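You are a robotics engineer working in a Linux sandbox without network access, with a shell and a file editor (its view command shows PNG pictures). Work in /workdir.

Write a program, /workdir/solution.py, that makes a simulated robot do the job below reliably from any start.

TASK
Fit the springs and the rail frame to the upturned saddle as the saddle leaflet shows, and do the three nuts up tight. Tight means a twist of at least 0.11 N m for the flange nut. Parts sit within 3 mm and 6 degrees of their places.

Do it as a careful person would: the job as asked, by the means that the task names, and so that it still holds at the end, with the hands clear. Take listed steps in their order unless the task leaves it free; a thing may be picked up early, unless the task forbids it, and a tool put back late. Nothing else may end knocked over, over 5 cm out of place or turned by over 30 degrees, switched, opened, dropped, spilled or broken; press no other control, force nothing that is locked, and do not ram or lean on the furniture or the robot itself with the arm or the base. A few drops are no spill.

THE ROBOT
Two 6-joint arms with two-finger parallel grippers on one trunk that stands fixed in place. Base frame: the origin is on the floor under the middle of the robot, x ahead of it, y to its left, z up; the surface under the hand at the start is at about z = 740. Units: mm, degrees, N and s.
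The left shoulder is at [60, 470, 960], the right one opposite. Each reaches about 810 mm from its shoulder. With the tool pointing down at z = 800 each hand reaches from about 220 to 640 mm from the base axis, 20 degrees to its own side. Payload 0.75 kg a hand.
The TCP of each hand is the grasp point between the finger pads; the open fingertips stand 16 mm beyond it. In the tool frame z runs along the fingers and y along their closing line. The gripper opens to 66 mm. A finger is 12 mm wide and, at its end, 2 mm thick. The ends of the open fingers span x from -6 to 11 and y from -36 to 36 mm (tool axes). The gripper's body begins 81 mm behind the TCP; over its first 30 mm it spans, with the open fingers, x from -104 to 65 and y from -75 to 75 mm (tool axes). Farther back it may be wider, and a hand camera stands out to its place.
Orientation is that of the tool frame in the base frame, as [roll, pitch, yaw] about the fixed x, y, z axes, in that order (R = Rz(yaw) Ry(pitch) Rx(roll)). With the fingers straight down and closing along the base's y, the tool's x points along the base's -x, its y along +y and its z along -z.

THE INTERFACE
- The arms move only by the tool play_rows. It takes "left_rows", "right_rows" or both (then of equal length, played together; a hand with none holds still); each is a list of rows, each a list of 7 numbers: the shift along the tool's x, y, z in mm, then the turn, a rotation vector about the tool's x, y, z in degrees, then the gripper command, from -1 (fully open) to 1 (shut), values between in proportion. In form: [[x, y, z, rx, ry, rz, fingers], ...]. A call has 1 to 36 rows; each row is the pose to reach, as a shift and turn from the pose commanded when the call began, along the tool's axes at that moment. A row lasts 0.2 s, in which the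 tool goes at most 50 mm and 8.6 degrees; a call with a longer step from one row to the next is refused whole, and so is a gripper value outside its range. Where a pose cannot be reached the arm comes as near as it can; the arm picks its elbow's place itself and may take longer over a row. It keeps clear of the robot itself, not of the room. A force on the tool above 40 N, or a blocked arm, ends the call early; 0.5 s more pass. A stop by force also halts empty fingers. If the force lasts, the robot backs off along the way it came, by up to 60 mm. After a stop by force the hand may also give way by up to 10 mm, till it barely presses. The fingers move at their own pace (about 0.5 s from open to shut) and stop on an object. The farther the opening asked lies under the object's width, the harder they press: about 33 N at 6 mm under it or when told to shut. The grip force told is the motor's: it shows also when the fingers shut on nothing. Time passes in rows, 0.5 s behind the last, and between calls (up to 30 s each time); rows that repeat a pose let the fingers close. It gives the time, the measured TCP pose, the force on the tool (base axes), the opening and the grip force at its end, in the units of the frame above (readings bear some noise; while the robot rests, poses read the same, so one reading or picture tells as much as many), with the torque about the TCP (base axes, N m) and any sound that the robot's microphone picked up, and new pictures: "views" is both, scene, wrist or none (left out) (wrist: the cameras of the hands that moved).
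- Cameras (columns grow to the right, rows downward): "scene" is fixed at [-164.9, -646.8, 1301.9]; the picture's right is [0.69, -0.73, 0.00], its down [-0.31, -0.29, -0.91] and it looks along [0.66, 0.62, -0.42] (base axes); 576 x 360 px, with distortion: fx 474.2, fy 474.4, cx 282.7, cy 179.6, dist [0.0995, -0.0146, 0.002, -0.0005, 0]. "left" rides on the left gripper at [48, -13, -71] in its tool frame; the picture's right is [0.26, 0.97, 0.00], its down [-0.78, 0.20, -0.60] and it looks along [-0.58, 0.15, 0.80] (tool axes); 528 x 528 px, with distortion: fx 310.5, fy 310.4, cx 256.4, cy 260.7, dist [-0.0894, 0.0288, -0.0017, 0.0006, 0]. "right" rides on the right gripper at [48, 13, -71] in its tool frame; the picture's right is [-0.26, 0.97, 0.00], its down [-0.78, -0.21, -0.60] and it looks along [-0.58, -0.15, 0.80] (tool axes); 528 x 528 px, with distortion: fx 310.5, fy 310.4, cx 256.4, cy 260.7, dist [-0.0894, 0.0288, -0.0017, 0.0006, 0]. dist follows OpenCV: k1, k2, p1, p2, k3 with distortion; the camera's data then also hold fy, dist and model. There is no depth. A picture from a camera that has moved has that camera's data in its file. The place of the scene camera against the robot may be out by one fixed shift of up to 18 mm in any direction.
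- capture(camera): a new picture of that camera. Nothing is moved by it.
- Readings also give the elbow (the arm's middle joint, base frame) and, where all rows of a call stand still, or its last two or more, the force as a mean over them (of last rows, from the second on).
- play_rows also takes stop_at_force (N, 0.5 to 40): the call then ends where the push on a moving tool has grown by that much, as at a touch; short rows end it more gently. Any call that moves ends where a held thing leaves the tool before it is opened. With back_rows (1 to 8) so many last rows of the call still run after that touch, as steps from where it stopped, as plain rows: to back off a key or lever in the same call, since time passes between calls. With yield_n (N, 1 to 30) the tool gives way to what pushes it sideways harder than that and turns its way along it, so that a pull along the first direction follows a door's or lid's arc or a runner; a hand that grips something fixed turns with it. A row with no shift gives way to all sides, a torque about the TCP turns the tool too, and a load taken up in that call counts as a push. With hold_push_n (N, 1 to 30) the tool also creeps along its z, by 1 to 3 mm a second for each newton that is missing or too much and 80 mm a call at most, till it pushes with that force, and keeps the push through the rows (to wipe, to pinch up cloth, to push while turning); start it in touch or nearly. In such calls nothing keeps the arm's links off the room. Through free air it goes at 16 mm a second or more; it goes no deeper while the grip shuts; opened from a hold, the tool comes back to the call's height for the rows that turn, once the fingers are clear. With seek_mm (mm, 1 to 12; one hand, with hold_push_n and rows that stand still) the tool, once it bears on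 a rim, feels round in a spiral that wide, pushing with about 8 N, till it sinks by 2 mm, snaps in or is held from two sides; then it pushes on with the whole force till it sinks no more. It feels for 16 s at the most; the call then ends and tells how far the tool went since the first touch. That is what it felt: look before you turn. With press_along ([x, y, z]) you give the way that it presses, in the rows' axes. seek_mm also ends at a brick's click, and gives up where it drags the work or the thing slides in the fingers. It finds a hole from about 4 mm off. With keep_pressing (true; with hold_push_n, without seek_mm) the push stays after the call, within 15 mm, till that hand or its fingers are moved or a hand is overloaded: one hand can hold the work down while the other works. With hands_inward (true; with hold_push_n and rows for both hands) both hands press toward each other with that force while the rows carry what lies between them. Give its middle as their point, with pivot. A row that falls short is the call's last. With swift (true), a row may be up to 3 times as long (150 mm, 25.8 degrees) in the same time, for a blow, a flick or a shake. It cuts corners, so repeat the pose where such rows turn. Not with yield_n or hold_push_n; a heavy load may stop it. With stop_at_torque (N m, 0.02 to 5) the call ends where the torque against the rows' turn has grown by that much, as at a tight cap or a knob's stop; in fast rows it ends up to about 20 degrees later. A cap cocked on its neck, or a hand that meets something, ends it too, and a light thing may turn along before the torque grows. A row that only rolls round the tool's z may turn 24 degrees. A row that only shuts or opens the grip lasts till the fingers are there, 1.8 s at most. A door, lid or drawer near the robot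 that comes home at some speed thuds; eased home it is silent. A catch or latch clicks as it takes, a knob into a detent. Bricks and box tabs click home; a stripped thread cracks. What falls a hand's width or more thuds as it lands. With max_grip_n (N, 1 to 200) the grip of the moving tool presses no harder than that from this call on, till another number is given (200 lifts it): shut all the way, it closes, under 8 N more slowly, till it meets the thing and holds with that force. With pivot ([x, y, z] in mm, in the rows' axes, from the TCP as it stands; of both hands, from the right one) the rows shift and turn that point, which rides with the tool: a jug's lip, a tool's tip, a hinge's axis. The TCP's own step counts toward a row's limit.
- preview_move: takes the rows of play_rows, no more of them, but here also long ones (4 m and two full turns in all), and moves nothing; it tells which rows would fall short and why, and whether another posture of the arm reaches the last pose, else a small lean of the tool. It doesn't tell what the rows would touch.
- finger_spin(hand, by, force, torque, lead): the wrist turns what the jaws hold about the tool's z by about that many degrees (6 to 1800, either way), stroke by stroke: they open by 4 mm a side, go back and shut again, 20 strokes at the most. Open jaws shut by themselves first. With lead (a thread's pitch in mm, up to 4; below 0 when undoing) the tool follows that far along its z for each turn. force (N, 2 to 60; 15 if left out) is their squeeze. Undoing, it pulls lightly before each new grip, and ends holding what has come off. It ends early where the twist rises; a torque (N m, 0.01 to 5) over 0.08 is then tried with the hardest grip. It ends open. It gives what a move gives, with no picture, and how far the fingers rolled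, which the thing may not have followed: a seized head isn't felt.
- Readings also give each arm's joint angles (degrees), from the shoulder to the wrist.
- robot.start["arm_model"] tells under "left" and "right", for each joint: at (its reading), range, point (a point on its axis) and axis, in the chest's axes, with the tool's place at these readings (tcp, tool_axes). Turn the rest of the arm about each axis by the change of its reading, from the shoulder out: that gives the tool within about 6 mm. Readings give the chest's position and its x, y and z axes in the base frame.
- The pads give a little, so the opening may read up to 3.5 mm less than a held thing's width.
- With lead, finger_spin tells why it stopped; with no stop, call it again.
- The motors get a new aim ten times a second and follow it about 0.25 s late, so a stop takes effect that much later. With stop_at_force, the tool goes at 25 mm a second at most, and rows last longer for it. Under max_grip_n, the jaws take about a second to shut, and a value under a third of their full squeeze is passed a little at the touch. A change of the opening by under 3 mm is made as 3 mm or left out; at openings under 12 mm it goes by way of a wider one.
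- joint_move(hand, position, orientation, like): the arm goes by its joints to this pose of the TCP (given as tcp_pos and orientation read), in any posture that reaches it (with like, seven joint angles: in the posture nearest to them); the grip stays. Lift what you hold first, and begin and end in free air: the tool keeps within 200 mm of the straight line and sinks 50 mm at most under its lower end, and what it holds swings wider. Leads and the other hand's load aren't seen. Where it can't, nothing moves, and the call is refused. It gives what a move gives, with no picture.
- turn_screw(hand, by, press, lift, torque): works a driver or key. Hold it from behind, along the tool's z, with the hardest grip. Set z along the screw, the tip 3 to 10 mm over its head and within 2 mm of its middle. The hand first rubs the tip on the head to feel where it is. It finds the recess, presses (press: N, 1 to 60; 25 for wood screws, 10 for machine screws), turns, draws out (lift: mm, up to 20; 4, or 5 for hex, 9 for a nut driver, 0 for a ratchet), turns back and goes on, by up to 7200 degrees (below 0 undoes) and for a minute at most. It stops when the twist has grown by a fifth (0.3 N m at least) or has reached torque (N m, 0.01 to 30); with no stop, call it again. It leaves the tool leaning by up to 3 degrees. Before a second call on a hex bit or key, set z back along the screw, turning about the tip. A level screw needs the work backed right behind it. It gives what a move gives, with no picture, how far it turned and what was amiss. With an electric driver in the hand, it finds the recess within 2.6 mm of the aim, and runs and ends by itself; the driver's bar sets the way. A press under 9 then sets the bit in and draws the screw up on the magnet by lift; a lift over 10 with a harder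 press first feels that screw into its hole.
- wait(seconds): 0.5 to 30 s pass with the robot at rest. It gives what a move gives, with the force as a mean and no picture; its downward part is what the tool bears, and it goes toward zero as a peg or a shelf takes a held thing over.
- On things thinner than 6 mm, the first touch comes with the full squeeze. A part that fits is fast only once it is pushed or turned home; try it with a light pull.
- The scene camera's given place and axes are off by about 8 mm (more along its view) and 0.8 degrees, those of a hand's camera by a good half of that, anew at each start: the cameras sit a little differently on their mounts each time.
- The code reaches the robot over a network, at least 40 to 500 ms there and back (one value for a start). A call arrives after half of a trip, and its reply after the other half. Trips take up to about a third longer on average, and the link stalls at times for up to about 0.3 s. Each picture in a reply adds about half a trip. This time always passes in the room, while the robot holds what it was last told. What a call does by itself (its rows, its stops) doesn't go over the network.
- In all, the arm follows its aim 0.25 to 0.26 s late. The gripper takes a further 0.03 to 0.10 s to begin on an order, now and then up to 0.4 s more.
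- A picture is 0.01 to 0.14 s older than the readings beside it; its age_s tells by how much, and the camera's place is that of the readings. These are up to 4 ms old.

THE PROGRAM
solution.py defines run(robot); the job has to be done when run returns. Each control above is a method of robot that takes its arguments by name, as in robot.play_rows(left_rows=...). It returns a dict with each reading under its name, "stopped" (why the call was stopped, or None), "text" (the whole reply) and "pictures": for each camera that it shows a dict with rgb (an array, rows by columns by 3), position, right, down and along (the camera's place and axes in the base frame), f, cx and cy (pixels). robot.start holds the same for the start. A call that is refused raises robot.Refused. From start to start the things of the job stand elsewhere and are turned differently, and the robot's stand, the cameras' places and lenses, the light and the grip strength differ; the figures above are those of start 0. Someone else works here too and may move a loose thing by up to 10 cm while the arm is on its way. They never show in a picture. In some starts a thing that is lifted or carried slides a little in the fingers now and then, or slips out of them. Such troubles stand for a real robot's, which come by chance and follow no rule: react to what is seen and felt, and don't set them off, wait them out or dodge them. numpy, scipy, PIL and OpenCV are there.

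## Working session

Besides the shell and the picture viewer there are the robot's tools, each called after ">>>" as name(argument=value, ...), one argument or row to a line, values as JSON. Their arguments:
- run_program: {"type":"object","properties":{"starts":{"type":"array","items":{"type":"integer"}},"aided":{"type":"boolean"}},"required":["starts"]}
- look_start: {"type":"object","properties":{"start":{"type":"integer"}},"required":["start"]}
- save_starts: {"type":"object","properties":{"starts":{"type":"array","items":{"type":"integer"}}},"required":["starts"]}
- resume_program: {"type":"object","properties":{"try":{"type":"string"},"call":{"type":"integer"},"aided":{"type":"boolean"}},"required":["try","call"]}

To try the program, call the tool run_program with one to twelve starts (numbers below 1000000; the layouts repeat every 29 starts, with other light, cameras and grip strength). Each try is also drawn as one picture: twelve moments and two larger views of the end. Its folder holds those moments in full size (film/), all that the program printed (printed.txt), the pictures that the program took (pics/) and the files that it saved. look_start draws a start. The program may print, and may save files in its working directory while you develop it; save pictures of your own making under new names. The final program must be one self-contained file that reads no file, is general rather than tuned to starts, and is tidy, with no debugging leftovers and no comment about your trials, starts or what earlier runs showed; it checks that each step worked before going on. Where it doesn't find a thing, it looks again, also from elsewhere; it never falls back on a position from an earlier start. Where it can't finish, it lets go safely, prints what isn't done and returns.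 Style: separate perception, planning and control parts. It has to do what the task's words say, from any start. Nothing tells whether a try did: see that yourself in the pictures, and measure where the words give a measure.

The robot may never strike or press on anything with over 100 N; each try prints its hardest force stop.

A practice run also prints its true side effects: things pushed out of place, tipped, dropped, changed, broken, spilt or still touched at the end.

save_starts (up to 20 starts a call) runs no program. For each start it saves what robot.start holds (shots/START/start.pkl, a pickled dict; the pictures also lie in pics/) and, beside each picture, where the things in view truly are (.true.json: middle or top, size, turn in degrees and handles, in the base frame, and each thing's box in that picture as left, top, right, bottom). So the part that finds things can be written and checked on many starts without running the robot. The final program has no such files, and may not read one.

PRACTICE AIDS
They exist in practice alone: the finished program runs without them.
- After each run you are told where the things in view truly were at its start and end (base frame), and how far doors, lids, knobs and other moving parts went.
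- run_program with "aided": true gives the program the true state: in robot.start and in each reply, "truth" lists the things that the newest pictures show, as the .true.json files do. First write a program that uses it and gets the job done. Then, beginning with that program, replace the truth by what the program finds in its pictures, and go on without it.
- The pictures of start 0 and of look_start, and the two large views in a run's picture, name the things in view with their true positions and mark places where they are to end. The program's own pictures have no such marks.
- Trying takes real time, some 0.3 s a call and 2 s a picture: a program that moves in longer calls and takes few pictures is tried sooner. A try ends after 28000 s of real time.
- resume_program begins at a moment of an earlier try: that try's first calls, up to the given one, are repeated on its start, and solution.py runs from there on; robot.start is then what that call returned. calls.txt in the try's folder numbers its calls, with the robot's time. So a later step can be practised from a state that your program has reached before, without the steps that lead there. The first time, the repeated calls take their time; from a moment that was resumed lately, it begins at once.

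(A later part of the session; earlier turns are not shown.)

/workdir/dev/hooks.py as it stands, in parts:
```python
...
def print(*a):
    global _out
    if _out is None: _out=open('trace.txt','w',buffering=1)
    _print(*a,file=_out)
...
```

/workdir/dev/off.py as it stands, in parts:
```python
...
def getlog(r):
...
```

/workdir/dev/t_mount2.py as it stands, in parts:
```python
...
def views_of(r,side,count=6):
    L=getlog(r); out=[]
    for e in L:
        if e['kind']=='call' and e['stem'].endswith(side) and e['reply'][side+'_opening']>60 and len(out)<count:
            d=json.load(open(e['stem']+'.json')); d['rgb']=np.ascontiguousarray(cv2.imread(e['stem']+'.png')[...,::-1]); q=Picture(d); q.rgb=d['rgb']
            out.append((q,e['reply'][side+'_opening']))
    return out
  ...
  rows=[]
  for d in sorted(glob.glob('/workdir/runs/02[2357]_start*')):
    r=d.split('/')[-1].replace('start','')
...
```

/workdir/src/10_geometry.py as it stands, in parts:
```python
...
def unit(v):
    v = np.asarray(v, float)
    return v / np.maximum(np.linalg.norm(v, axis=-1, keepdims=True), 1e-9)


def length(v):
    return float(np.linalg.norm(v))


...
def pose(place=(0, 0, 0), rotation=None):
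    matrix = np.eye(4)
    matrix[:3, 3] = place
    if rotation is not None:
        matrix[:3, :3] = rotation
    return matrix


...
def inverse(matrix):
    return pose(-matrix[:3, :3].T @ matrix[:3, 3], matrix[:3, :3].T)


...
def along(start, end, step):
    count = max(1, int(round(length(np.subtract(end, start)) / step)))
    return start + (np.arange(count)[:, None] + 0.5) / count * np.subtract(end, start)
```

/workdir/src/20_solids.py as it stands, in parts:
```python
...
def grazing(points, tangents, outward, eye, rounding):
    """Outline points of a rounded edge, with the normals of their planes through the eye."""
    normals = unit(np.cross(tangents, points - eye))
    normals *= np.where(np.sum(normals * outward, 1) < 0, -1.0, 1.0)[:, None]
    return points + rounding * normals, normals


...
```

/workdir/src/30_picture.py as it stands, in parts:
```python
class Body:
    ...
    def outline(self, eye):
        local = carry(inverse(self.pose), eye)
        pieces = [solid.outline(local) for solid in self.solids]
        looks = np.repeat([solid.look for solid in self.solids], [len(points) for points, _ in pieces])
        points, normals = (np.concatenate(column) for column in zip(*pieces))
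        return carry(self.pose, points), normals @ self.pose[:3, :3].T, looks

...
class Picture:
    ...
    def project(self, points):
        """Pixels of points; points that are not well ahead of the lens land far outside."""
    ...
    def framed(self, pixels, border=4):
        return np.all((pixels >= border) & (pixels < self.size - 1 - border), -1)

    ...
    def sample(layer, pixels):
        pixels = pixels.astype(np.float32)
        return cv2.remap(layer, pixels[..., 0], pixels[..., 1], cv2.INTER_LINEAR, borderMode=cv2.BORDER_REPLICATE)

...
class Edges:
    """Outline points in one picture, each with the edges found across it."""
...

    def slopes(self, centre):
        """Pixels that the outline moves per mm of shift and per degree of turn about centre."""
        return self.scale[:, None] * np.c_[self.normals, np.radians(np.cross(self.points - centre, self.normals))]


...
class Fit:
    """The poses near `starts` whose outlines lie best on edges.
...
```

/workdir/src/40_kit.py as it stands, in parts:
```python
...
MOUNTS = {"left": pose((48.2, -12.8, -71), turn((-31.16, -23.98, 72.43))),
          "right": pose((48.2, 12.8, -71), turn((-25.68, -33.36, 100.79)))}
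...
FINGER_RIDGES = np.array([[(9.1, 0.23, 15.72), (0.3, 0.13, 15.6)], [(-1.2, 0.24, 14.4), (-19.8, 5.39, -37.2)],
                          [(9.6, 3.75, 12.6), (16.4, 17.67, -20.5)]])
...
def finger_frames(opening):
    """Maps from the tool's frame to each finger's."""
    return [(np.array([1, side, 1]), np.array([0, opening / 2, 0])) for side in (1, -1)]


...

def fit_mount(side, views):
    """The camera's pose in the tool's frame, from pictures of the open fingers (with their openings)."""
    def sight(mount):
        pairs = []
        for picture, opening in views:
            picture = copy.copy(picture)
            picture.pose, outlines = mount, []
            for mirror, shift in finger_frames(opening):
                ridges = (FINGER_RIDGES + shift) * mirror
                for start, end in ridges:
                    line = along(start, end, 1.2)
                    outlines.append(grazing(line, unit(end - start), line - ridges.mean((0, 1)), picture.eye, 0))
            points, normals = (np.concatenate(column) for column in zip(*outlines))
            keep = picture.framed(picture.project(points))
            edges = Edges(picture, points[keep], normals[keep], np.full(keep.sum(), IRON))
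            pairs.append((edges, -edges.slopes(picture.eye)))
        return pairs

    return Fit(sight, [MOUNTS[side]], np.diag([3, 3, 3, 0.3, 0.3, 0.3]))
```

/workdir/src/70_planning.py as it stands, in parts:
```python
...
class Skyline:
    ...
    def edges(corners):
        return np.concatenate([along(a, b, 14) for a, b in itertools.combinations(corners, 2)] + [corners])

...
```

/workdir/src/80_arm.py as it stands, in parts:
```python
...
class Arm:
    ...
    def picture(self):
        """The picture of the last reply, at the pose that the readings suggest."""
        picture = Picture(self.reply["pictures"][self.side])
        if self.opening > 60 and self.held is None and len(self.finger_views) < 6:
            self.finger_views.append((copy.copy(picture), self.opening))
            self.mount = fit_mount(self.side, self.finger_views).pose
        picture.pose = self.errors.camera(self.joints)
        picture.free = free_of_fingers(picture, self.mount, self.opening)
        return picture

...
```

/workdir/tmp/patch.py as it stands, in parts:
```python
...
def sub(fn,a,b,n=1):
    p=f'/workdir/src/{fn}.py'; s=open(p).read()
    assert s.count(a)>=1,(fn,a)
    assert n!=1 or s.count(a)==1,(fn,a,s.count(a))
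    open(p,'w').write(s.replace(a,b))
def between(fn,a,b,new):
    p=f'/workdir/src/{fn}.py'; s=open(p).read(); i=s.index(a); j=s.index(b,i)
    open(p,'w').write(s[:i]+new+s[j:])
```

View /workdir/tmp/a.png

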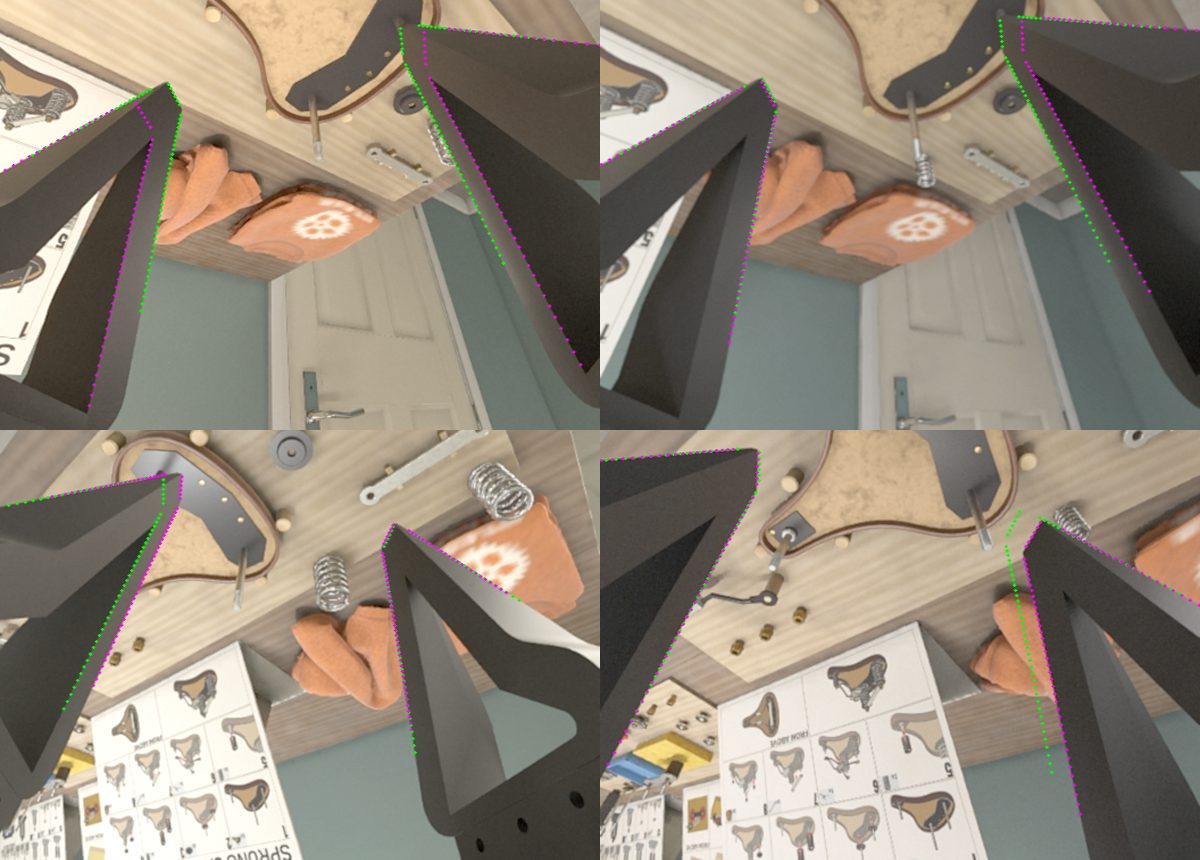

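```bash
cd /workdir && cp -r src old/src_027 && cat tmp/patch.py && python3 - <<'E'
import sys; sys.path.insert(0,'tmp')
from patch import *
between('40_kit.py','def fit_mount','XXXX','') if False else None
s=open('src/40_kit.py').read(); i=s.index('def fit_mount')
s=s[:i]+'''def finger_edges(picture, mount, opening):
    picture = copy.copy(picture)
    picture.pose, outlines = mount, []
    for mirror, shift in finger_frames(opening):
        ridges = (FINGER_RIDGES + shift) * mirror
        for start, end in ridges:
            line = along(start, end, 1.2)
            outlines.append(grazing(line, unit(end - start), line - ridges.mean((0, 1)), picture.eye, 0))
    points, normals = (np.concatenate(column) for column in zip(*outlines))
    keep = picture.framed(picture.project(points))
    return Edges(picture, points[keep], normals[keep], np.full(keep.sum(), IRON))


def fit_mount(side, views):
    """The camera's pose in the tool's frame, from pictures of the open fingers (with their openings).

    The fingers have creases that pass for their outline, but only the outline has the light scene beyond it.
    """
    def sight(mount):
        outlines = [finger_edges(picture, mount, opening) for picture, opening in views]
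        return [(edges, -edges.slopes(mount[:3, 3])) for edges in outlines]

    def contrast(mount):
        return np.mean([edges.brightness(3) - edges.brightness(-3) for edges, _ in sight(mount)])

    spread = np.diag([3, 3, 3, 0.3, 0.3, 0.3])
    return max((Fit(sight, [MOUNTS[side] @ pose(depth * Z_AXIS)], spread).pose for depth in range(-18, 19, 6)), key=contrast)


'''
open('src/40_kit.py','w').write(s)
sub('30_picture.py','''    def slopes(self, centre):''','''    def brightness(self, offset):
        """The mean brightness that many pixels outside the outline."""
        return self.picture.sample(self.picture.bright, (self.pixels + offset * self.across)[None]).mean()

    def slopes(self, centre):''')
sub('80_arm.py','fit_mount(self.side, self.finger_views).pose','fit_mount(self.side, self.finger_views)')
E
cd dev; cat > t_mount4.py <<'E'
from t_mount2 import *
rows=[]
for d in sorted(glob.glob('/workdir/runs/02[2357]_start*')):
    r=d.split('/')[-1].replace('start','')
    for side in ('left','right'):
        V=views_of(r,side); M=MOUNTS[side]; t=time.time(); ms=[fit_mount(side,V[:k]) for k in (1,3,6)]; t=time.time()-t
        old=[e for e in getlog(r) if e['kind']=='see' and e['side']==side][-1]['mount']
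        ds=[length((m-ms[-1])[:3,3]) for m in ms[:2]+[old]]; rows.append(ds)
        if max(ds)>0.8: print(r,side,f(ds),f((inverse(M)@ms[-1])[:3,3]))
print(np.mean(rows,0),t)
E
time python3 t_mount4.py
```

```text
import re
def sub(fn,a,b,n=1):
    p=f'/workdir/src/{fn}.py'; s=open(p).read()
    assert s.count(a)>=1,(fn,a)
    assert n!=1 or s.count(a)==1,(fn,a,s.count(a))
    open(p,'w').write(s.replace(a,b))
def between(fn,a,b,new):
    p=f'/workdir/src/{fn}.py'; s=open(p).read(); i=s.index(a); j=s.index(b,i)
    open(p,'w').write(s[:i]+new+s[j:])Traceback (most recent call last):
  File "<stdin>", line 36, in <module>
  File "/workdir/tmp/patch.py", line 3, in sub
    p=f'/workdir/src/{fn}.py'; s=open(p).read()
                                 ~~~~^^^
FileNotFoundError: [Errno 2] No such file or directory: '/workdir/src/30_picture.py.py'
Traceback (most recent call last):
  File "/workdir/dev/t_mount4.py", line 6, in <module>
    V=views_of(r,side); M=MOUNTS[side]; t=time.time(); ms=[fit_mount(side,V[:k]) for k in (1,3,6)]; t=time.time()-t
                                                           ~~~~~~~~~^^^^^^^^^^^^
  File "/workdir/src/40_kit.py", line 277, in fit_mount
    return max((Fit(sight, [MOUNTS[side] @ pose(depth * Z_AXIS)], spread).pose for depth in range(-18, 19, 6)), key=contrast)
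  File "/workdir/src/40_kit.py", line 274, in contrast
    return np.mean([edges.brightness(3) - edges.brightness(-3) for edges, _ in sight(mount)])
                    ^^^^^^^^^^^^^^^^
AttributeError: 'Edges' object has no attribute 'brightness'

real	0m0.943s
user	0m1.020s
sys	0m0.104s
```

```bash
cd /workdir; cat tmp/patch.py; wc -l src/*.py; cat src/10_geometry.py src/20_solids.py
```

```text
import re
def sub(fn,a,b,n=1):
    p=f'/workdir/src/{fn}.py'; s=open(p).read()
    assert s.count(a)>=1,(fn,a)
    assert n!=1 or s.count(a)==1,(fn,a,s.count(a))
    open(p,'w').write(s.replace(a,b))
def between(fn,a,b,new):
    p=f'/workdir/src/{fn}.py'; s=open(p).read(); i=s.index(a); j=s.index(b,i)
    open(p,'w').write(s[:i]+new+s[j:])
   102 src/10_geometry.py
   217 src/20_solids.py
   246 src/30_picture.py
   279 src/40_kit.py
   132 src/50_kinematics.py
   325 src/60_scene.py
   345 src/70_planning.py
   255 src/80_arm.py
   175 src/85_handling.py
   141 src/87_nuts.py
   242 src/90_job.py
  2459 total
import copy
import itertools
from collections import namedtuple
from functools import cached_property

import cv2
import numpy as np
from scipy.interpolate import CubicSpline
from scipy.linalg import block_diag
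from scipy.spatial import ConvexHull
from scipy.spatial.transform import Rotation


# ======================================================================================
# Geometry (mm and degrees; a pose is a 4 x 4 matrix)
# ======================================================================================

X_AXIS, Y_AXIS, Z_AXIS = np.eye(3)


def unit(v):
    v = np.asarray(v, float)
    return v / np.maximum(np.linalg.norm(v, axis=-1, keepdims=True), 1e-9)


def length(v):
    return float(np.linalg.norm(v))


def turn(rotvec):
    return cv2.Rodrigues(np.radians(np.asarray(rotvec, float)))[0]


def rotvec_of(matrix):
    return Rotation.from_matrix(matrix[:3, :3]).as_rotvec(degrees=True)


def pose(place=(0, 0, 0), rotation=None):
    matrix = np.eye(4)
    matrix[:3, 3] = place
    if rotation is not None:
        matrix[:3, :3] = rotation
    return matrix


def flat_pose(x, y, z, yaw=0.0):
    return pose((x, y, z), turn(yaw * Z_AXIS))


def inverse(matrix):
    return pose(-matrix[:3, :3].T @ matrix[:3, 3], matrix[:3, :3].T)


def carry(matrix, points):
    return np.asarray(points, float) @ matrix[:3, :3].T + matrix[:3, 3]


def nudged(matrix, twist):
    """The pose shifted by twist[:3] and turned about its own origin by twist[3:]."""
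    return pose(matrix[:3, 3] + twist[:3], turn(twist[3:]) @ matrix[:3, :3])


def twist_between(start, end):
    return np.r_[end[:3, 3] - start[:3, 3], rotvec_of(end[:3, :3] @ start[:3, :3].T)]


def shifted(matrix, shift):
    return pose(matrix[:3, 3] + shift, matrix[:3, :3])


def turned_about(matrix, point, rotvec):
    rotation = turn(rotvec)
    return pose(point + rotation @ (matrix[:3, 3] - point), rotation @ matrix[:3, :3])


def angle_between(a, b):
    return float(np.degrees(np.arctan2(length(np.cross(a, b)), np.dot(a, b))))


def swing(a, b):
    """The shortest rotation vector that takes direction a to direction b."""
    return unit(np.cross(a, b)) * angle_between(a, b)


def bearing(v):
    return float(np.degrees(np.arctan2(v[1], v[0])))


def wrapped(angle, period=360.0):
    return (angle + period / 2) % period - period / 2


def circle(count):
    angles = (np.arange(count) + 0.5) * 2 * np.pi / count
    return np.c_[np.cos(angles), np.sin(angles), np.zeros(count)]


def along(start, end, step):
    count = max(1, int(round(length(np.subtract(end, start)) / step)))
    return start + (np.arange(count)[:, None] + 0.5) / count * np.subtract(end, start)


# ======================================================================================
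# Solids: each gives its outline as seen from an eye, and where rays strike it
# ======================================================================================

DARK, LIGHT, IRON, STEEL, BRASS, COIL = range(6)    # how a solid stands out from what is behind it
WIRE, HOLE, CREASE = range(6, 9)                    # marks on a body: a bright line, a dark spot, any edge


def grazing(points, tangents, outward, eye, rounding):
    """Outline points of a rounded edge, with the normals of their planes through the eye."""
    normals = unit(np.cross(tangents, points - eye))
    normals *= np.where(np.sum(normals * outward, 1) < 0, -1.0, 1.0)[:, None]
    return points + rounding * normals, normals


def wall_outline(base, outward, low, high, eye, rounding):
    """The outline of an upright wall: its far edge where it faces the eye, else its near one."""
    near, far = (high, low) if eye[2] > (low + high) / 2 else (low, high)
    facing = np.sum((eye - base) * outward, 1) > 0
    points = base - rounding * outward
    heights = np.where(facing, far, near)
    points[:, 2] = heights + rounding * np.sign((low + high) / 2 - heights)
    return (*grazing(points, np.cross(Z_AXIS, outward), outward, eye, rounding), facing)


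def slab_span(eye, rays, low, high):
    rise = np.where(np.abs(rays[:, 2]) < 1e-6, 1e-6, rays[:, 2])
    a, b = (low - eye[2]) / rise, (high - eye[2]) / rise
    return np.maximum(np.minimum(a, b), 0.0), np.maximum(a, b)


class Rod:
    def __init__(self, start, end, radius, look, step=2.5):
        self.start, self.end = np.array(start, float), np.array(end, float)
        self.radius, self.look = radius, look
        self.axis, self.span = unit(self.end - self.start), length(self.end - self.start)
        self.line = along(self.start, self.end, step)

    def outline(self, eye):
        side = unit(np.cross(self.axis, self.line - eye))
        normals = np.r_[side, -side]
        return np.r_[self.line, self.line] + self.radius * normals, normals

    def strike(self, eye, rays):
        offset, slant = self.start - eye, rays @ self.axis
        place = (slant * (rays @ offset) - offset @ self.axis) / np.maximum(1 - slant ** 2, 1e-6)
        nearest = offset + np.clip(place, 0, self.span)[:, None] * self.axis
        depth = np.sum(nearest * rays, 1)
        gap = np.sum(nearest ** 2, 1) - depth ** 2
        return np.where((gap < self.radius ** 2) & (depth > 0), depth, np.inf)

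    def surface(self):
        return self.line, np.full(len(self.line), self.radius)


class Disc:
    """An upright cylinder, with or without a bore. edges: which of its edges show well."""

    def __init__(self, x, y, radius, low, high, look, bore=0.0, rounding=0.0, edges=("rim",), step=2.0):
        self.centre, self.radius, self.low, self.high = np.array([x, y, 0.0]), radius, low, high
        self.look, self.bore, self.rounding, self.edges = look, bore, rounding, edges
        self.ring = circle(max(10, int(round(2 * np.pi * radius / step))))
        self.flank = Rod((x, y, low), (x, y, high), radius, look)

    def outline(self, eye):
        pieces = [(np.zeros((0, 3)), np.zeros((0, 3)))]
        if "rim" in self.edges or "top" in self.edges:
            points, normals, facing = wall_outline(self.centre + self.radius * self.ring, self.ring,
                                                   self.low, self.high, eye, self.rounding)
            keep = np.ones_like(facing) if "rim" in self.edges else ~facing
            pieces.append((points[keep], normals[keep]))
        if "flank" in self.edges and length((eye - self.centre)[:2]) > 2 * self.radius:
            pieces.append(self.flank.outline(eye))
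        if "bore" in self.edges:
            ring = circle(16)
            pieces.append(wall_outline(self.centre + self.bore * ring, -ring, self.low, self.high, eye, 0)[:2])
        return tuple(np.concatenate(column) for column in zip(*pieces))

    def strike(self, eye, rays):
        enter, leave = slab_span(eye, rays, self.low, self.high)
        offset, flat = (eye - self.centre)[:2], rays[:, :2]
        speed, lead = np.maximum(np.sum(flat ** 2, 1), 1e-9), flat @ offset

        def radius2(depth):
            return offset @ offset + 2 * lead * depth + speed * depth ** 2

        nearest = np.clip(-lead / speed, enter, np.maximum(leave, enter))
        struck = (leave > enter) & (radius2(nearest) < self.radius ** 2)
        struck &= np.maximum(radius2(enter), radius2(leave)) > self.bore ** 2
        side = (-lead - np.sqrt(np.maximum(lead ** 2 - speed * (offset @ offset - self.radius ** 2), 0))) / speed
        return np.where(struck, np.maximum(enter, side), np.inf)

    def surface(self):
        levels = np.linspace(self.low, self.high, 2 + int((self.high - self.low) / 6))
        rings = [self.centre + self.radius * self.ring[::2] + z * Z_AXIS for z in levels]
        rings.append(self.centre + self.radius / 2 * self.ring[::3] + self.high * Z_AXIS)
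        points = np.concatenate(rings)
        return points, np.zeros(len(points))


class Ring:
    """A round mark on whichever of a body's level faces is turned to the eye. side: 1 its near part, -1 its far part."""

    def __init__(self, x, y, radius, low, high, look, side=0, step=2.0):
        self.centre, self.radius, self.low, self.high = np.array([x, y, 0.0]), radius, low, high
        self.look, self.side = look, side
        self.ring = circle(max(12, int(round(2 * np.pi * radius / step))))

    def outline(self, eye):
        points = self.centre + self.radius * self.ring + (self.high if eye[2] > self.low else self.low) * Z_AXIS
        keep = self.side * np.sum(unit(eye - points) * self.ring, 1) >= 0.05 * abs(self.side)
        return grazing(points[keep], np.cross(Z_AXIS, self.ring[keep]), self.ring[keep], eye, 0)

    def strike(self, eye, rays):
        return np.full(len(rays), np.inf)

    def surface(self):
        return np.zeros((0, 3)), np.zeros(0)


class Prism:
    """An upright prism over a polygon that is given anticlockwise."""

    def __init__(self, corners, low, high, look, rounding=0.0, edges=("rim",), step=2.5):
        self.corners = np.c_[np.array(corners, float), np.zeros(len(corners))]
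        self.low, self.high, self.look, self.rounding, self.edges = low, high, look, rounding, edges
        self.sides = np.roll(self.corners, -1, 0) - self.corners
        lines = [along(a, a + side, step) for a, side in zip(self.corners, self.sides)]
        self.base = np.concatenate(lines)
        self.outward = np.repeat(unit(np.cross(self.sides, Z_AXIS)), [len(line) for line in lines], 0)

    def outline(self, eye):
        points, normals, facing = wall_outline(self.base, self.outward, self.low, self.high, eye, self.rounding)
        keep = np.full(len(points), "rim" in self.edges) | (~facing & ("top" in self.edges))
        return points[keep], normals[keep]

    def covers(self, points):
        above = self.corners[:, 1] > points[:, 1:2]
        run = self.sides[:, 0] / np.where(np.abs(self.sides[:, 1]) < 1e-9, 1e-9, self.sides[:, 1])
        crossing = self.corners[:, 0] + (points[:, 1:2] - self.corners[:, 1]) * run > points[:, :1]
        return np.sum((above != np.roll(above, -1, 1)) & crossing, 1) % 2 == 1

    def strike(self, eye, rays):
        enter, leave = slab_span(eye, rays, self.low, self.high)
        struck = np.full(len(rays), np.inf)
        for share in (1.0, 0.5, 0.0):
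            depth = enter + share * (leave - enter)
            struck = np.where((leave > enter) & self.covers(eye + depth[:, None] * rays), depth, struck)
        return struck

    def surface(self):
        points = np.r_[self.base + self.low * Z_AXIS, self.base + self.high * Z_AXIS]
        return points, np.zeros(len(points))


class Skirt:
    """The saddle's wall, whose top is a round bead along a closed curve."""

    look = DARK

    def __init__(self, half_curve, height, radius, count=200):
        half = np.array(half_curve, float)
        knots = np.r_[half, half[-2::-1] * (-1, 1)]
        steps = np.r_[0, np.cumsum(np.linalg.norm(np.diff(knots, axis=0), axis=1))]
        spline = CubicSpline(steps, knots, bc_type="periodic")
        places = np.arange(count) * steps[-1] / count
        self.line = np.c_[spline(places), np.full(count, height)]
        self.tangents = unit(np.c_[spline(places, 1), np.zeros(count)])
        self.outward = np.cross(self.tangents, Z_AXIS)
        self.height, self.radius = height, radius
        self.outer = Prism((self.line + radius * self.outward)[::4, :2], 0, height, DARK)
        self.inner = Prism((self.line - radius * self.outward)[::4, :2], 0, height, DARK)

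    def outline(self, eye):
        sight = unit(self.line - eye)
        lean = np.sum(sight * self.outward, 1)
        side = np.sign(lean)[:, None] * self.outward
        points, normals = grazing(self.line, self.tangents, side, eye, self.radius)
        keep = (lean > 0.2) | (lean < -0.08)
        return points[keep], normals[keep]

    def strike(self, eye, rays):
        enter, leave = slab_span(eye, rays, 0.0, self.height)
        top, foot = eye + enter[:, None] * rays, eye + leave[:, None] * rays
        floor = top + (foot - top) * 0.3
        inside = self.inner.covers(top) & self.inner.covers(floor)
        struck = (self.outer.covers(top) | self.outer.covers(floor) | self.outer.covers(foot)) & ~inside
        return np.where(struck & (leave > enter), enter, np.inf)

    def surface(self):
        return self.line, np.full(len(self.line), self.radius)


class Hull:
    """The convex hull of some points; it only hides and obstructs."""

    def __init__(self, points):
        self.planes = np.unique(np.round(ConvexHull(points).equations, 6), axis=0)

    def hides(self, eye, rays, margin):
        height, rate = self.planes[:, :3] @ eye + self.planes[:, 3] - margin, rays @ self.planes[:, :3].T
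        depth = -height / np.where(np.abs(rate) < 1e-9, 1e-9, rate)
        return np.where(rate < 0, depth, 0).max(1) < np.where(rate >= 0, depth, np.inf).min(1)

    def distance(self, points):
        return (self.planes[:, :3] @ points.T + self.planes[:, 3:]).max(0)


def box(x0, x1, y0, y1):
    return [(x0, y0), (x1, y0), (x1, y1), (x0, y1)]


def mirrored(half):
    """A polygon or point set from its half at x >= 0."""
    return list(half) + [(-x, y) for x, y in half[::-1] if x > 0]
```

```bash
cd /workdir; cat src/30_picture.py
```

```text
class Body:
    """Solids that move as one. Its pose is None while its place is unknown."""

    def __init__(self, solids, where=None):
        self.solids, self.pose = solids, where
        self.sharp = solids[0].look != COIL     # whether its outline is fine enough to steer by

    def outline(self, eye):
        local = carry(inverse(self.pose), eye)
        pieces = [solid.outline(local) for solid in self.solids]
        looks = np.repeat([solid.look for solid in self.solids], [len(points) for points, _ in pieces])
        points, normals = (np.concatenate(column) for column in zip(*pieces))
        return carry(self.pose, points), normals @ self.pose[:3, :3].T, looks

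    def strikes(self, eye, rays):
        local, turned = carry(inverse(self.pose), eye), rays @ self.pose[:3, :3]
        return [(solid.look, solid.strike(local, turned)) for solid in self.solids]

    def surface(self):
        points, radii = (np.concatenate(column) for column in zip(*(solid.surface() for solid in self.solids)))
        return carry(self.pose, points), radii

    def at(self, where):
        return Body(self.solids, where)


# ======================================================================================
# Perception: pictures, their edges, and poses fitted to the edges
# ======================================================================================


class Picture:
    """A hand camera's picture. Its pose (x right, y down, z along the view) is set from outside."""

    def __init__(self, data):
        self.size = np.array(np.shape(data["rgb"])[1::-1])
        self.focal = np.array([data["f"], data.get("fy", data["f"])], float)
        self.centre = np.array([data["cx"], data["cy"]], float)
        self.dist = np.array(data.get("dist", np.zeros(5)), float)
        self.pose = np.eye(4)
        self.free = np.ones(self.size[::-1], bool)      # where the fingers are not
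        self.wood, self.evidence = 0.4, {}              # the warmth of the board in it; layers made from that
        red, green, blue = cv2.split(cv2.GaussianBlur(np.asarray(data["rgb"], np.float32), (0, 0), 0.6))
        self.bright, self.blue = (red + green) / 2 + 12, blue + 12

    @property
    def eye(self):
        return self.pose[:3, 3]

    @cached_property
    def warm(self):
        """High on brass, middling on wood and leather, low on iron and steel, in light and shade alike."""
        return np.log(self.bright / self.blue)

    def coil_layers(self, width):
        """With gaps of that many pixels closed: the warmth, and the depth of the fine pattern."""
        brush = cv2.getStructuringElement(cv2.MORPH_ELLIPSE, (int(width) | 1,) * 2)
        level = np.log(self.bright + 12)
        pattern = cv2.morphologyEx(level, cv2.MORPH_CLOSE, brush) - cv2.morphologyEx(level, cv2.MORPH_OPEN, brush)
        return cv2.morphologyEx(self.warm, cv2.MORPH_OPEN, brush), pattern

    def project(self, points):
        """Pixels of points; points that are not well ahead of the lens land far outside."""
        local = (np.asarray(points, float) - self.eye) @ self.pose[:3, :3]
        depth = np.maximum(local[..., 2], 1e-3)
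        x, y = local[..., 0] / depth, local[..., 1] / depth
        r2 = x * x + y * y
        ahead = r2 < 2.6
        x, y, r2 = np.where(ahead, x, 0), np.where(ahead, y, 0), np.where(ahead, r2, 0)
        k1, k2, p1, p2, k3 = self.dist
        gain = 1 + r2 * (k1 + r2 * (k2 + r2 * k3))
        bent = np.stack([x * gain + 2 * p1 * x * y + p2 * (r2 + 2 * x * x),
                         y * gain + 2 * p2 * x * y + p1 * (r2 + 2 * y * y)], -1)
        return np.where(ahead[..., None], bent * self.focal + self.centre, -1e4)

    def rays(self, pixels):
        matrix = np.array([[self.focal[0], 0, self.centre[0]], [0, self.focal[1], self.centre[1]], [0, 0, 1]])
        flat = cv2.undistortPointsIter(np.asarray(pixels, float).reshape(-1, 1, 2), matrix, self.dist,
                                       None, None, (cv2.TERM_CRITERIA_COUNT, 12, 0)).reshape(-1, 2)
        return unit(np.c_[flat, np.ones(len(flat))]) @ self.pose[:3, :3].T

    def framed(self, pixels, border=4):
        return np.all((pixels >= border) & (pixels < self.size - 1 - border), -1)

    def shows(self, pixels):
        column, row = np.moveaxis(np.clip(np.rint(pixels), 0, self.size - 1).astype(int), -1, 0)
        return self.framed(pixels) & self.free[row, column]

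    @staticmethod
    def sample(layer, pixels):
        pixels = pixels.astype(np.float32)
        return cv2.remap(layer, pixels[..., 0], pixels[..., 1], cv2.INTER_LINEAR, borderMode=cv2.BORDER_REPLICATE)

    def edge_strength(self, pixels, looks, grain):
        """Along each row of pixels (half a grain apart, going outward): how much it looks like that edge."""
        def slope(layer, relative):
            values = self.sample(layer, pixels)
            return (values[:, 2:] - values[:, :-2]) / (cv2.blur(values, (21, 1))[:, 1:-1] + 8 if relative else 1)

        def soft(layer):
            return cv2.GaussianBlur(layer, (0, 0), 0.7 * grain)

        rise = coil = wire = slope(self.bright, True)
        warming = rise - slope(self.blue, True)
        contrast = 0.3 * np.abs(rise)
        if np.any((looks == COIL) | (looks == WIRE)):
            warmth, pattern = self.coil_layers(np.clip(7 * grain, 7, 25))
            coil = 1.5 * slope(soft(warmth), False) - 0.4 * slope(soft(pattern), False)
            shine = np.log(self.sample(soft(self.blue), pixels) + 20)
            wire = 0.5 * (shine - cv2.blur(shine, (15, 1)))[:, 1:-1]
        return np.choose(looks[:, None], [rise, -rise, warming + 0.4 * rise + 0.5 * contrast,
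                                          1.3 * warming + contrast * np.clip(1 + 40 * warming, 0, 1),
                                          -1.3 * warming + contrast * np.clip(1 - 40 * warming, 0, 1),
                                          coil, wire, rise, np.abs(rise)])


class Edges:
    """Outline points in one picture, each with the edges found across it."""

    CANDIDATES, FAINTEST, CLEAR = 3, 0.02, 0.07

    def __init__(self, picture, points, normals, looks, owners=None):
        self.picture, self.points, self.normals, self.looks, self.owners = picture, points, normals, looks, owners
        self.pixels = picture.project(points)
        across = (picture.project(points + 0.05 * normals) - self.pixels) / 0.05
        scale, rough = np.maximum(np.linalg.norm(across, axis=1), 1e-3), (looks == COIL) | (looks == WIRE)
        self.grain = max(1.0, 0.9 * np.median(scale[rough])) if rough.any() else 1.0    # springs have no fine outline
        self.scale = scale / np.where(rough, self.grain, 1.0)
        self.across = across / self.scale[:, None]

    def search(self, reach):
        """The offsets of the strongest edges within reach (pixels), and the trust in each."""
        if not len(self.points):
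            return np.zeros((2, 0, self.CANDIDATES))
        steps = np.arange(-2 * reach - 8, 2 * reach + 9) / 2
        strength = self.picture.edge_strength(self.pixels[:, None] + steps[:, None] * self.across[:, None],
                                              self.looks, self.grain)
        strength = cv2.GaussianBlur(strength, (5, 1), 1.0)[:, 6:-6]
        before, here, after = strength[:, :-2], strength[:, 1:-1], strength[:, 2:]
        peaks = np.where((here >= before) & (here > after) & (here > self.FAINTEST), here, 0)
        places = steps[8:-8] + 0.25 * (after - before) / np.maximum(2 * here - before - after, 1e-9)
        best = np.argsort(-peaks, axis=1)[:, :self.CANDIDATES]
        strengths = np.take_along_axis(peaks, best, 1)
        trust = np.minimum(strengths / self.CLEAR, 1) * np.sqrt(strengths / np.maximum(strengths[:, :1], 1e-6))
        return np.where(strengths > 0, np.take_along_axis(places, best, 1), 1e3), trust

    def slopes(self, centre):
        """Pixels that the outline moves per mm of shift and per degree of turn about centre."""
        return self.scale[:, None] * np.c_[self.normals, np.radians(np.cross(self.points - centre, self.normals))]


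def clear_edges(picture, bodies, others):
    """The bodies' outlines where they are in the picture, unhidden and not inside their own body."""
    outlines = [body.outline(picture.eye) for body in bodies]
    owners = np.repeat(np.arange(len(bodies)), [len(outline[0]) for outline in outlines])
    points, normals, looks = (np.concatenate(column) for column in zip(*outlines))
    keep = np.flatnonzero(picture.shows(picture.project(points)))
    depth = np.linalg.norm(points[keep] - picture.eye, axis=1)
    beside = points[keep] + normals[keep] * (0.7 + 2.0 * depth / picture.focal[0])[:, None]
    rays, clear = unit(beside - picture.eye), np.ones(len(keep), bool)
    for index, body in enumerate(list(bodies) + list(others)):
        for look, struck in body.strikes(picture.eye, rays):
            alike = (looks[keep] == look) & (look != LIGHT) & ((owners[keep] == index) | (look == COIL))
            behind = (struck > depth - 0.5) | ((looks[keep] >= WIRE) & (owners[keep] == index))
            clear &= behind & ~(alike & np.isfinite(struck))
    against_room = (rays[:, 2] > -0.25) & (looks[keep] < COIL)      # the room may be of any colour
    looks[keep[against_room]] = CREASE
    keep = keep[clear]
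    return Edges(picture, points[keep], normals[keep], looks[keep], owners[keep])


class Fit:
    """The poses near `starts` whose outlines lie best on edges.

    sight(*poses) gives pairs of Edges and their slopes; the columns of `spread` are one-sigma twists.
    share: the part of the outline that lies on an edge; count: its points; covariance: of the twists.
    """

    GUESSES, POINT_WEIGHT = 500, 0.7

    def __init__(self, sight, starts, spread):
        self.sight, self.starts, self.spread = sight, starts, spread
        self.steps, self.information = np.zeros(spread.shape[1]), np.eye(spread.shape[1])
        self.share, self.count = 0.0, 0
        reach = self._look(None)
        if reach > 5:
            self._search(reach)
            self._look(5)
        for tolerances in ((3.0, 2.0, 1.5), (1.2, 1.0, 1.0)):
            if self.count:
                self.steps = self._descend(self.steps, tolerances)
                self._look(4)
        if self.count:
            self.steps = self._descend(self.steps, (1.0, 1.0))
            self.share = float(np.mean(self._match(self.steps[None], 1.5)[1]))
        self.pose = self.poses[0]
        self.covariance = spread @ np.linalg.inv(self.information) @ spread.T
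        self.support = self.share * self.count

    @property
    def poses(self):
        return [nudged(start, twist) for start, twist in zip(self.starts, (self.spread @ self.steps).reshape(-1, 6))]

    def _look(self, reach):
        self.origin = self.steps
        views = self.sight(*self.poses)
        self.slopes = np.concatenate([slopes for _, slopes in views]) @ self.spread
        self.count = len(self.slopes)
        if not self.count:
            return 0
        reach = reach or int(np.clip(2.5 * np.percentile(np.linalg.norm(self.slopes, axis=1), 85) + 1, 4, 40))
        self.offsets, self.trust = np.concatenate([edges.search(reach) for edges, _ in views], 1)
        return reach

    def _match(self, steps, tolerance, every=1):
        misses = self.offsets[::every] - ((steps - self.origin) @ self.slopes[::every].T)[..., None]
        weights = self.trust[::every] / (1 + (misses / tolerance) ** 2) ** 2
        best = np.argmax(weights, -1)[..., None]
        return np.take_along_axis(misses, best, -1)[..., 0], np.take_along_axis(weights, best, -1)[..., 0]

    def _descend(self, steps, tolerances):
        for tolerance in tolerances:
            misses, weights = (row[0] for row in self._match(steps[None], tolerance))
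            weights = weights * self.POINT_WEIGHT / tolerance ** 2
            self.information = np.eye(len(steps)) + self.slopes.T @ (self.slopes * weights[:, None])
            steps = steps + np.linalg.solve(self.information, self.slopes.T @ (weights * misses) - steps)
        return steps

    def _search(self, reach):
        guesses = np.random.default_rng(0).normal(0, 1.15, (self.GUESSES, len(self.steps)))
        guesses[0] = 0
        wide = 1.5 + reach / 6
        scores = self._match(guesses, wide, 1 + self.count // 250)[1].sum(1)
        tolerances = np.geomspace(wide, 1.5, 7)
        ends = np.array([self._descend(guess, tolerances) for guess in guesses[np.argsort(-scores)[:8]]])
        self.steps = ends[np.argmax(self._match(ends, 2.0)[1].sum(1) - 0.5 * np.sum(ends ** 2, 1))]


def fit_body(body, pictures, others, spread):
    def sight(where):
        views = [clear_edges(picture, [body.at(where)], others) for picture in pictures]
        return [(edges, edges.slopes(where[:3, 3])) for edges in views]

    return Fit(sight, [body.pose], spread)
```

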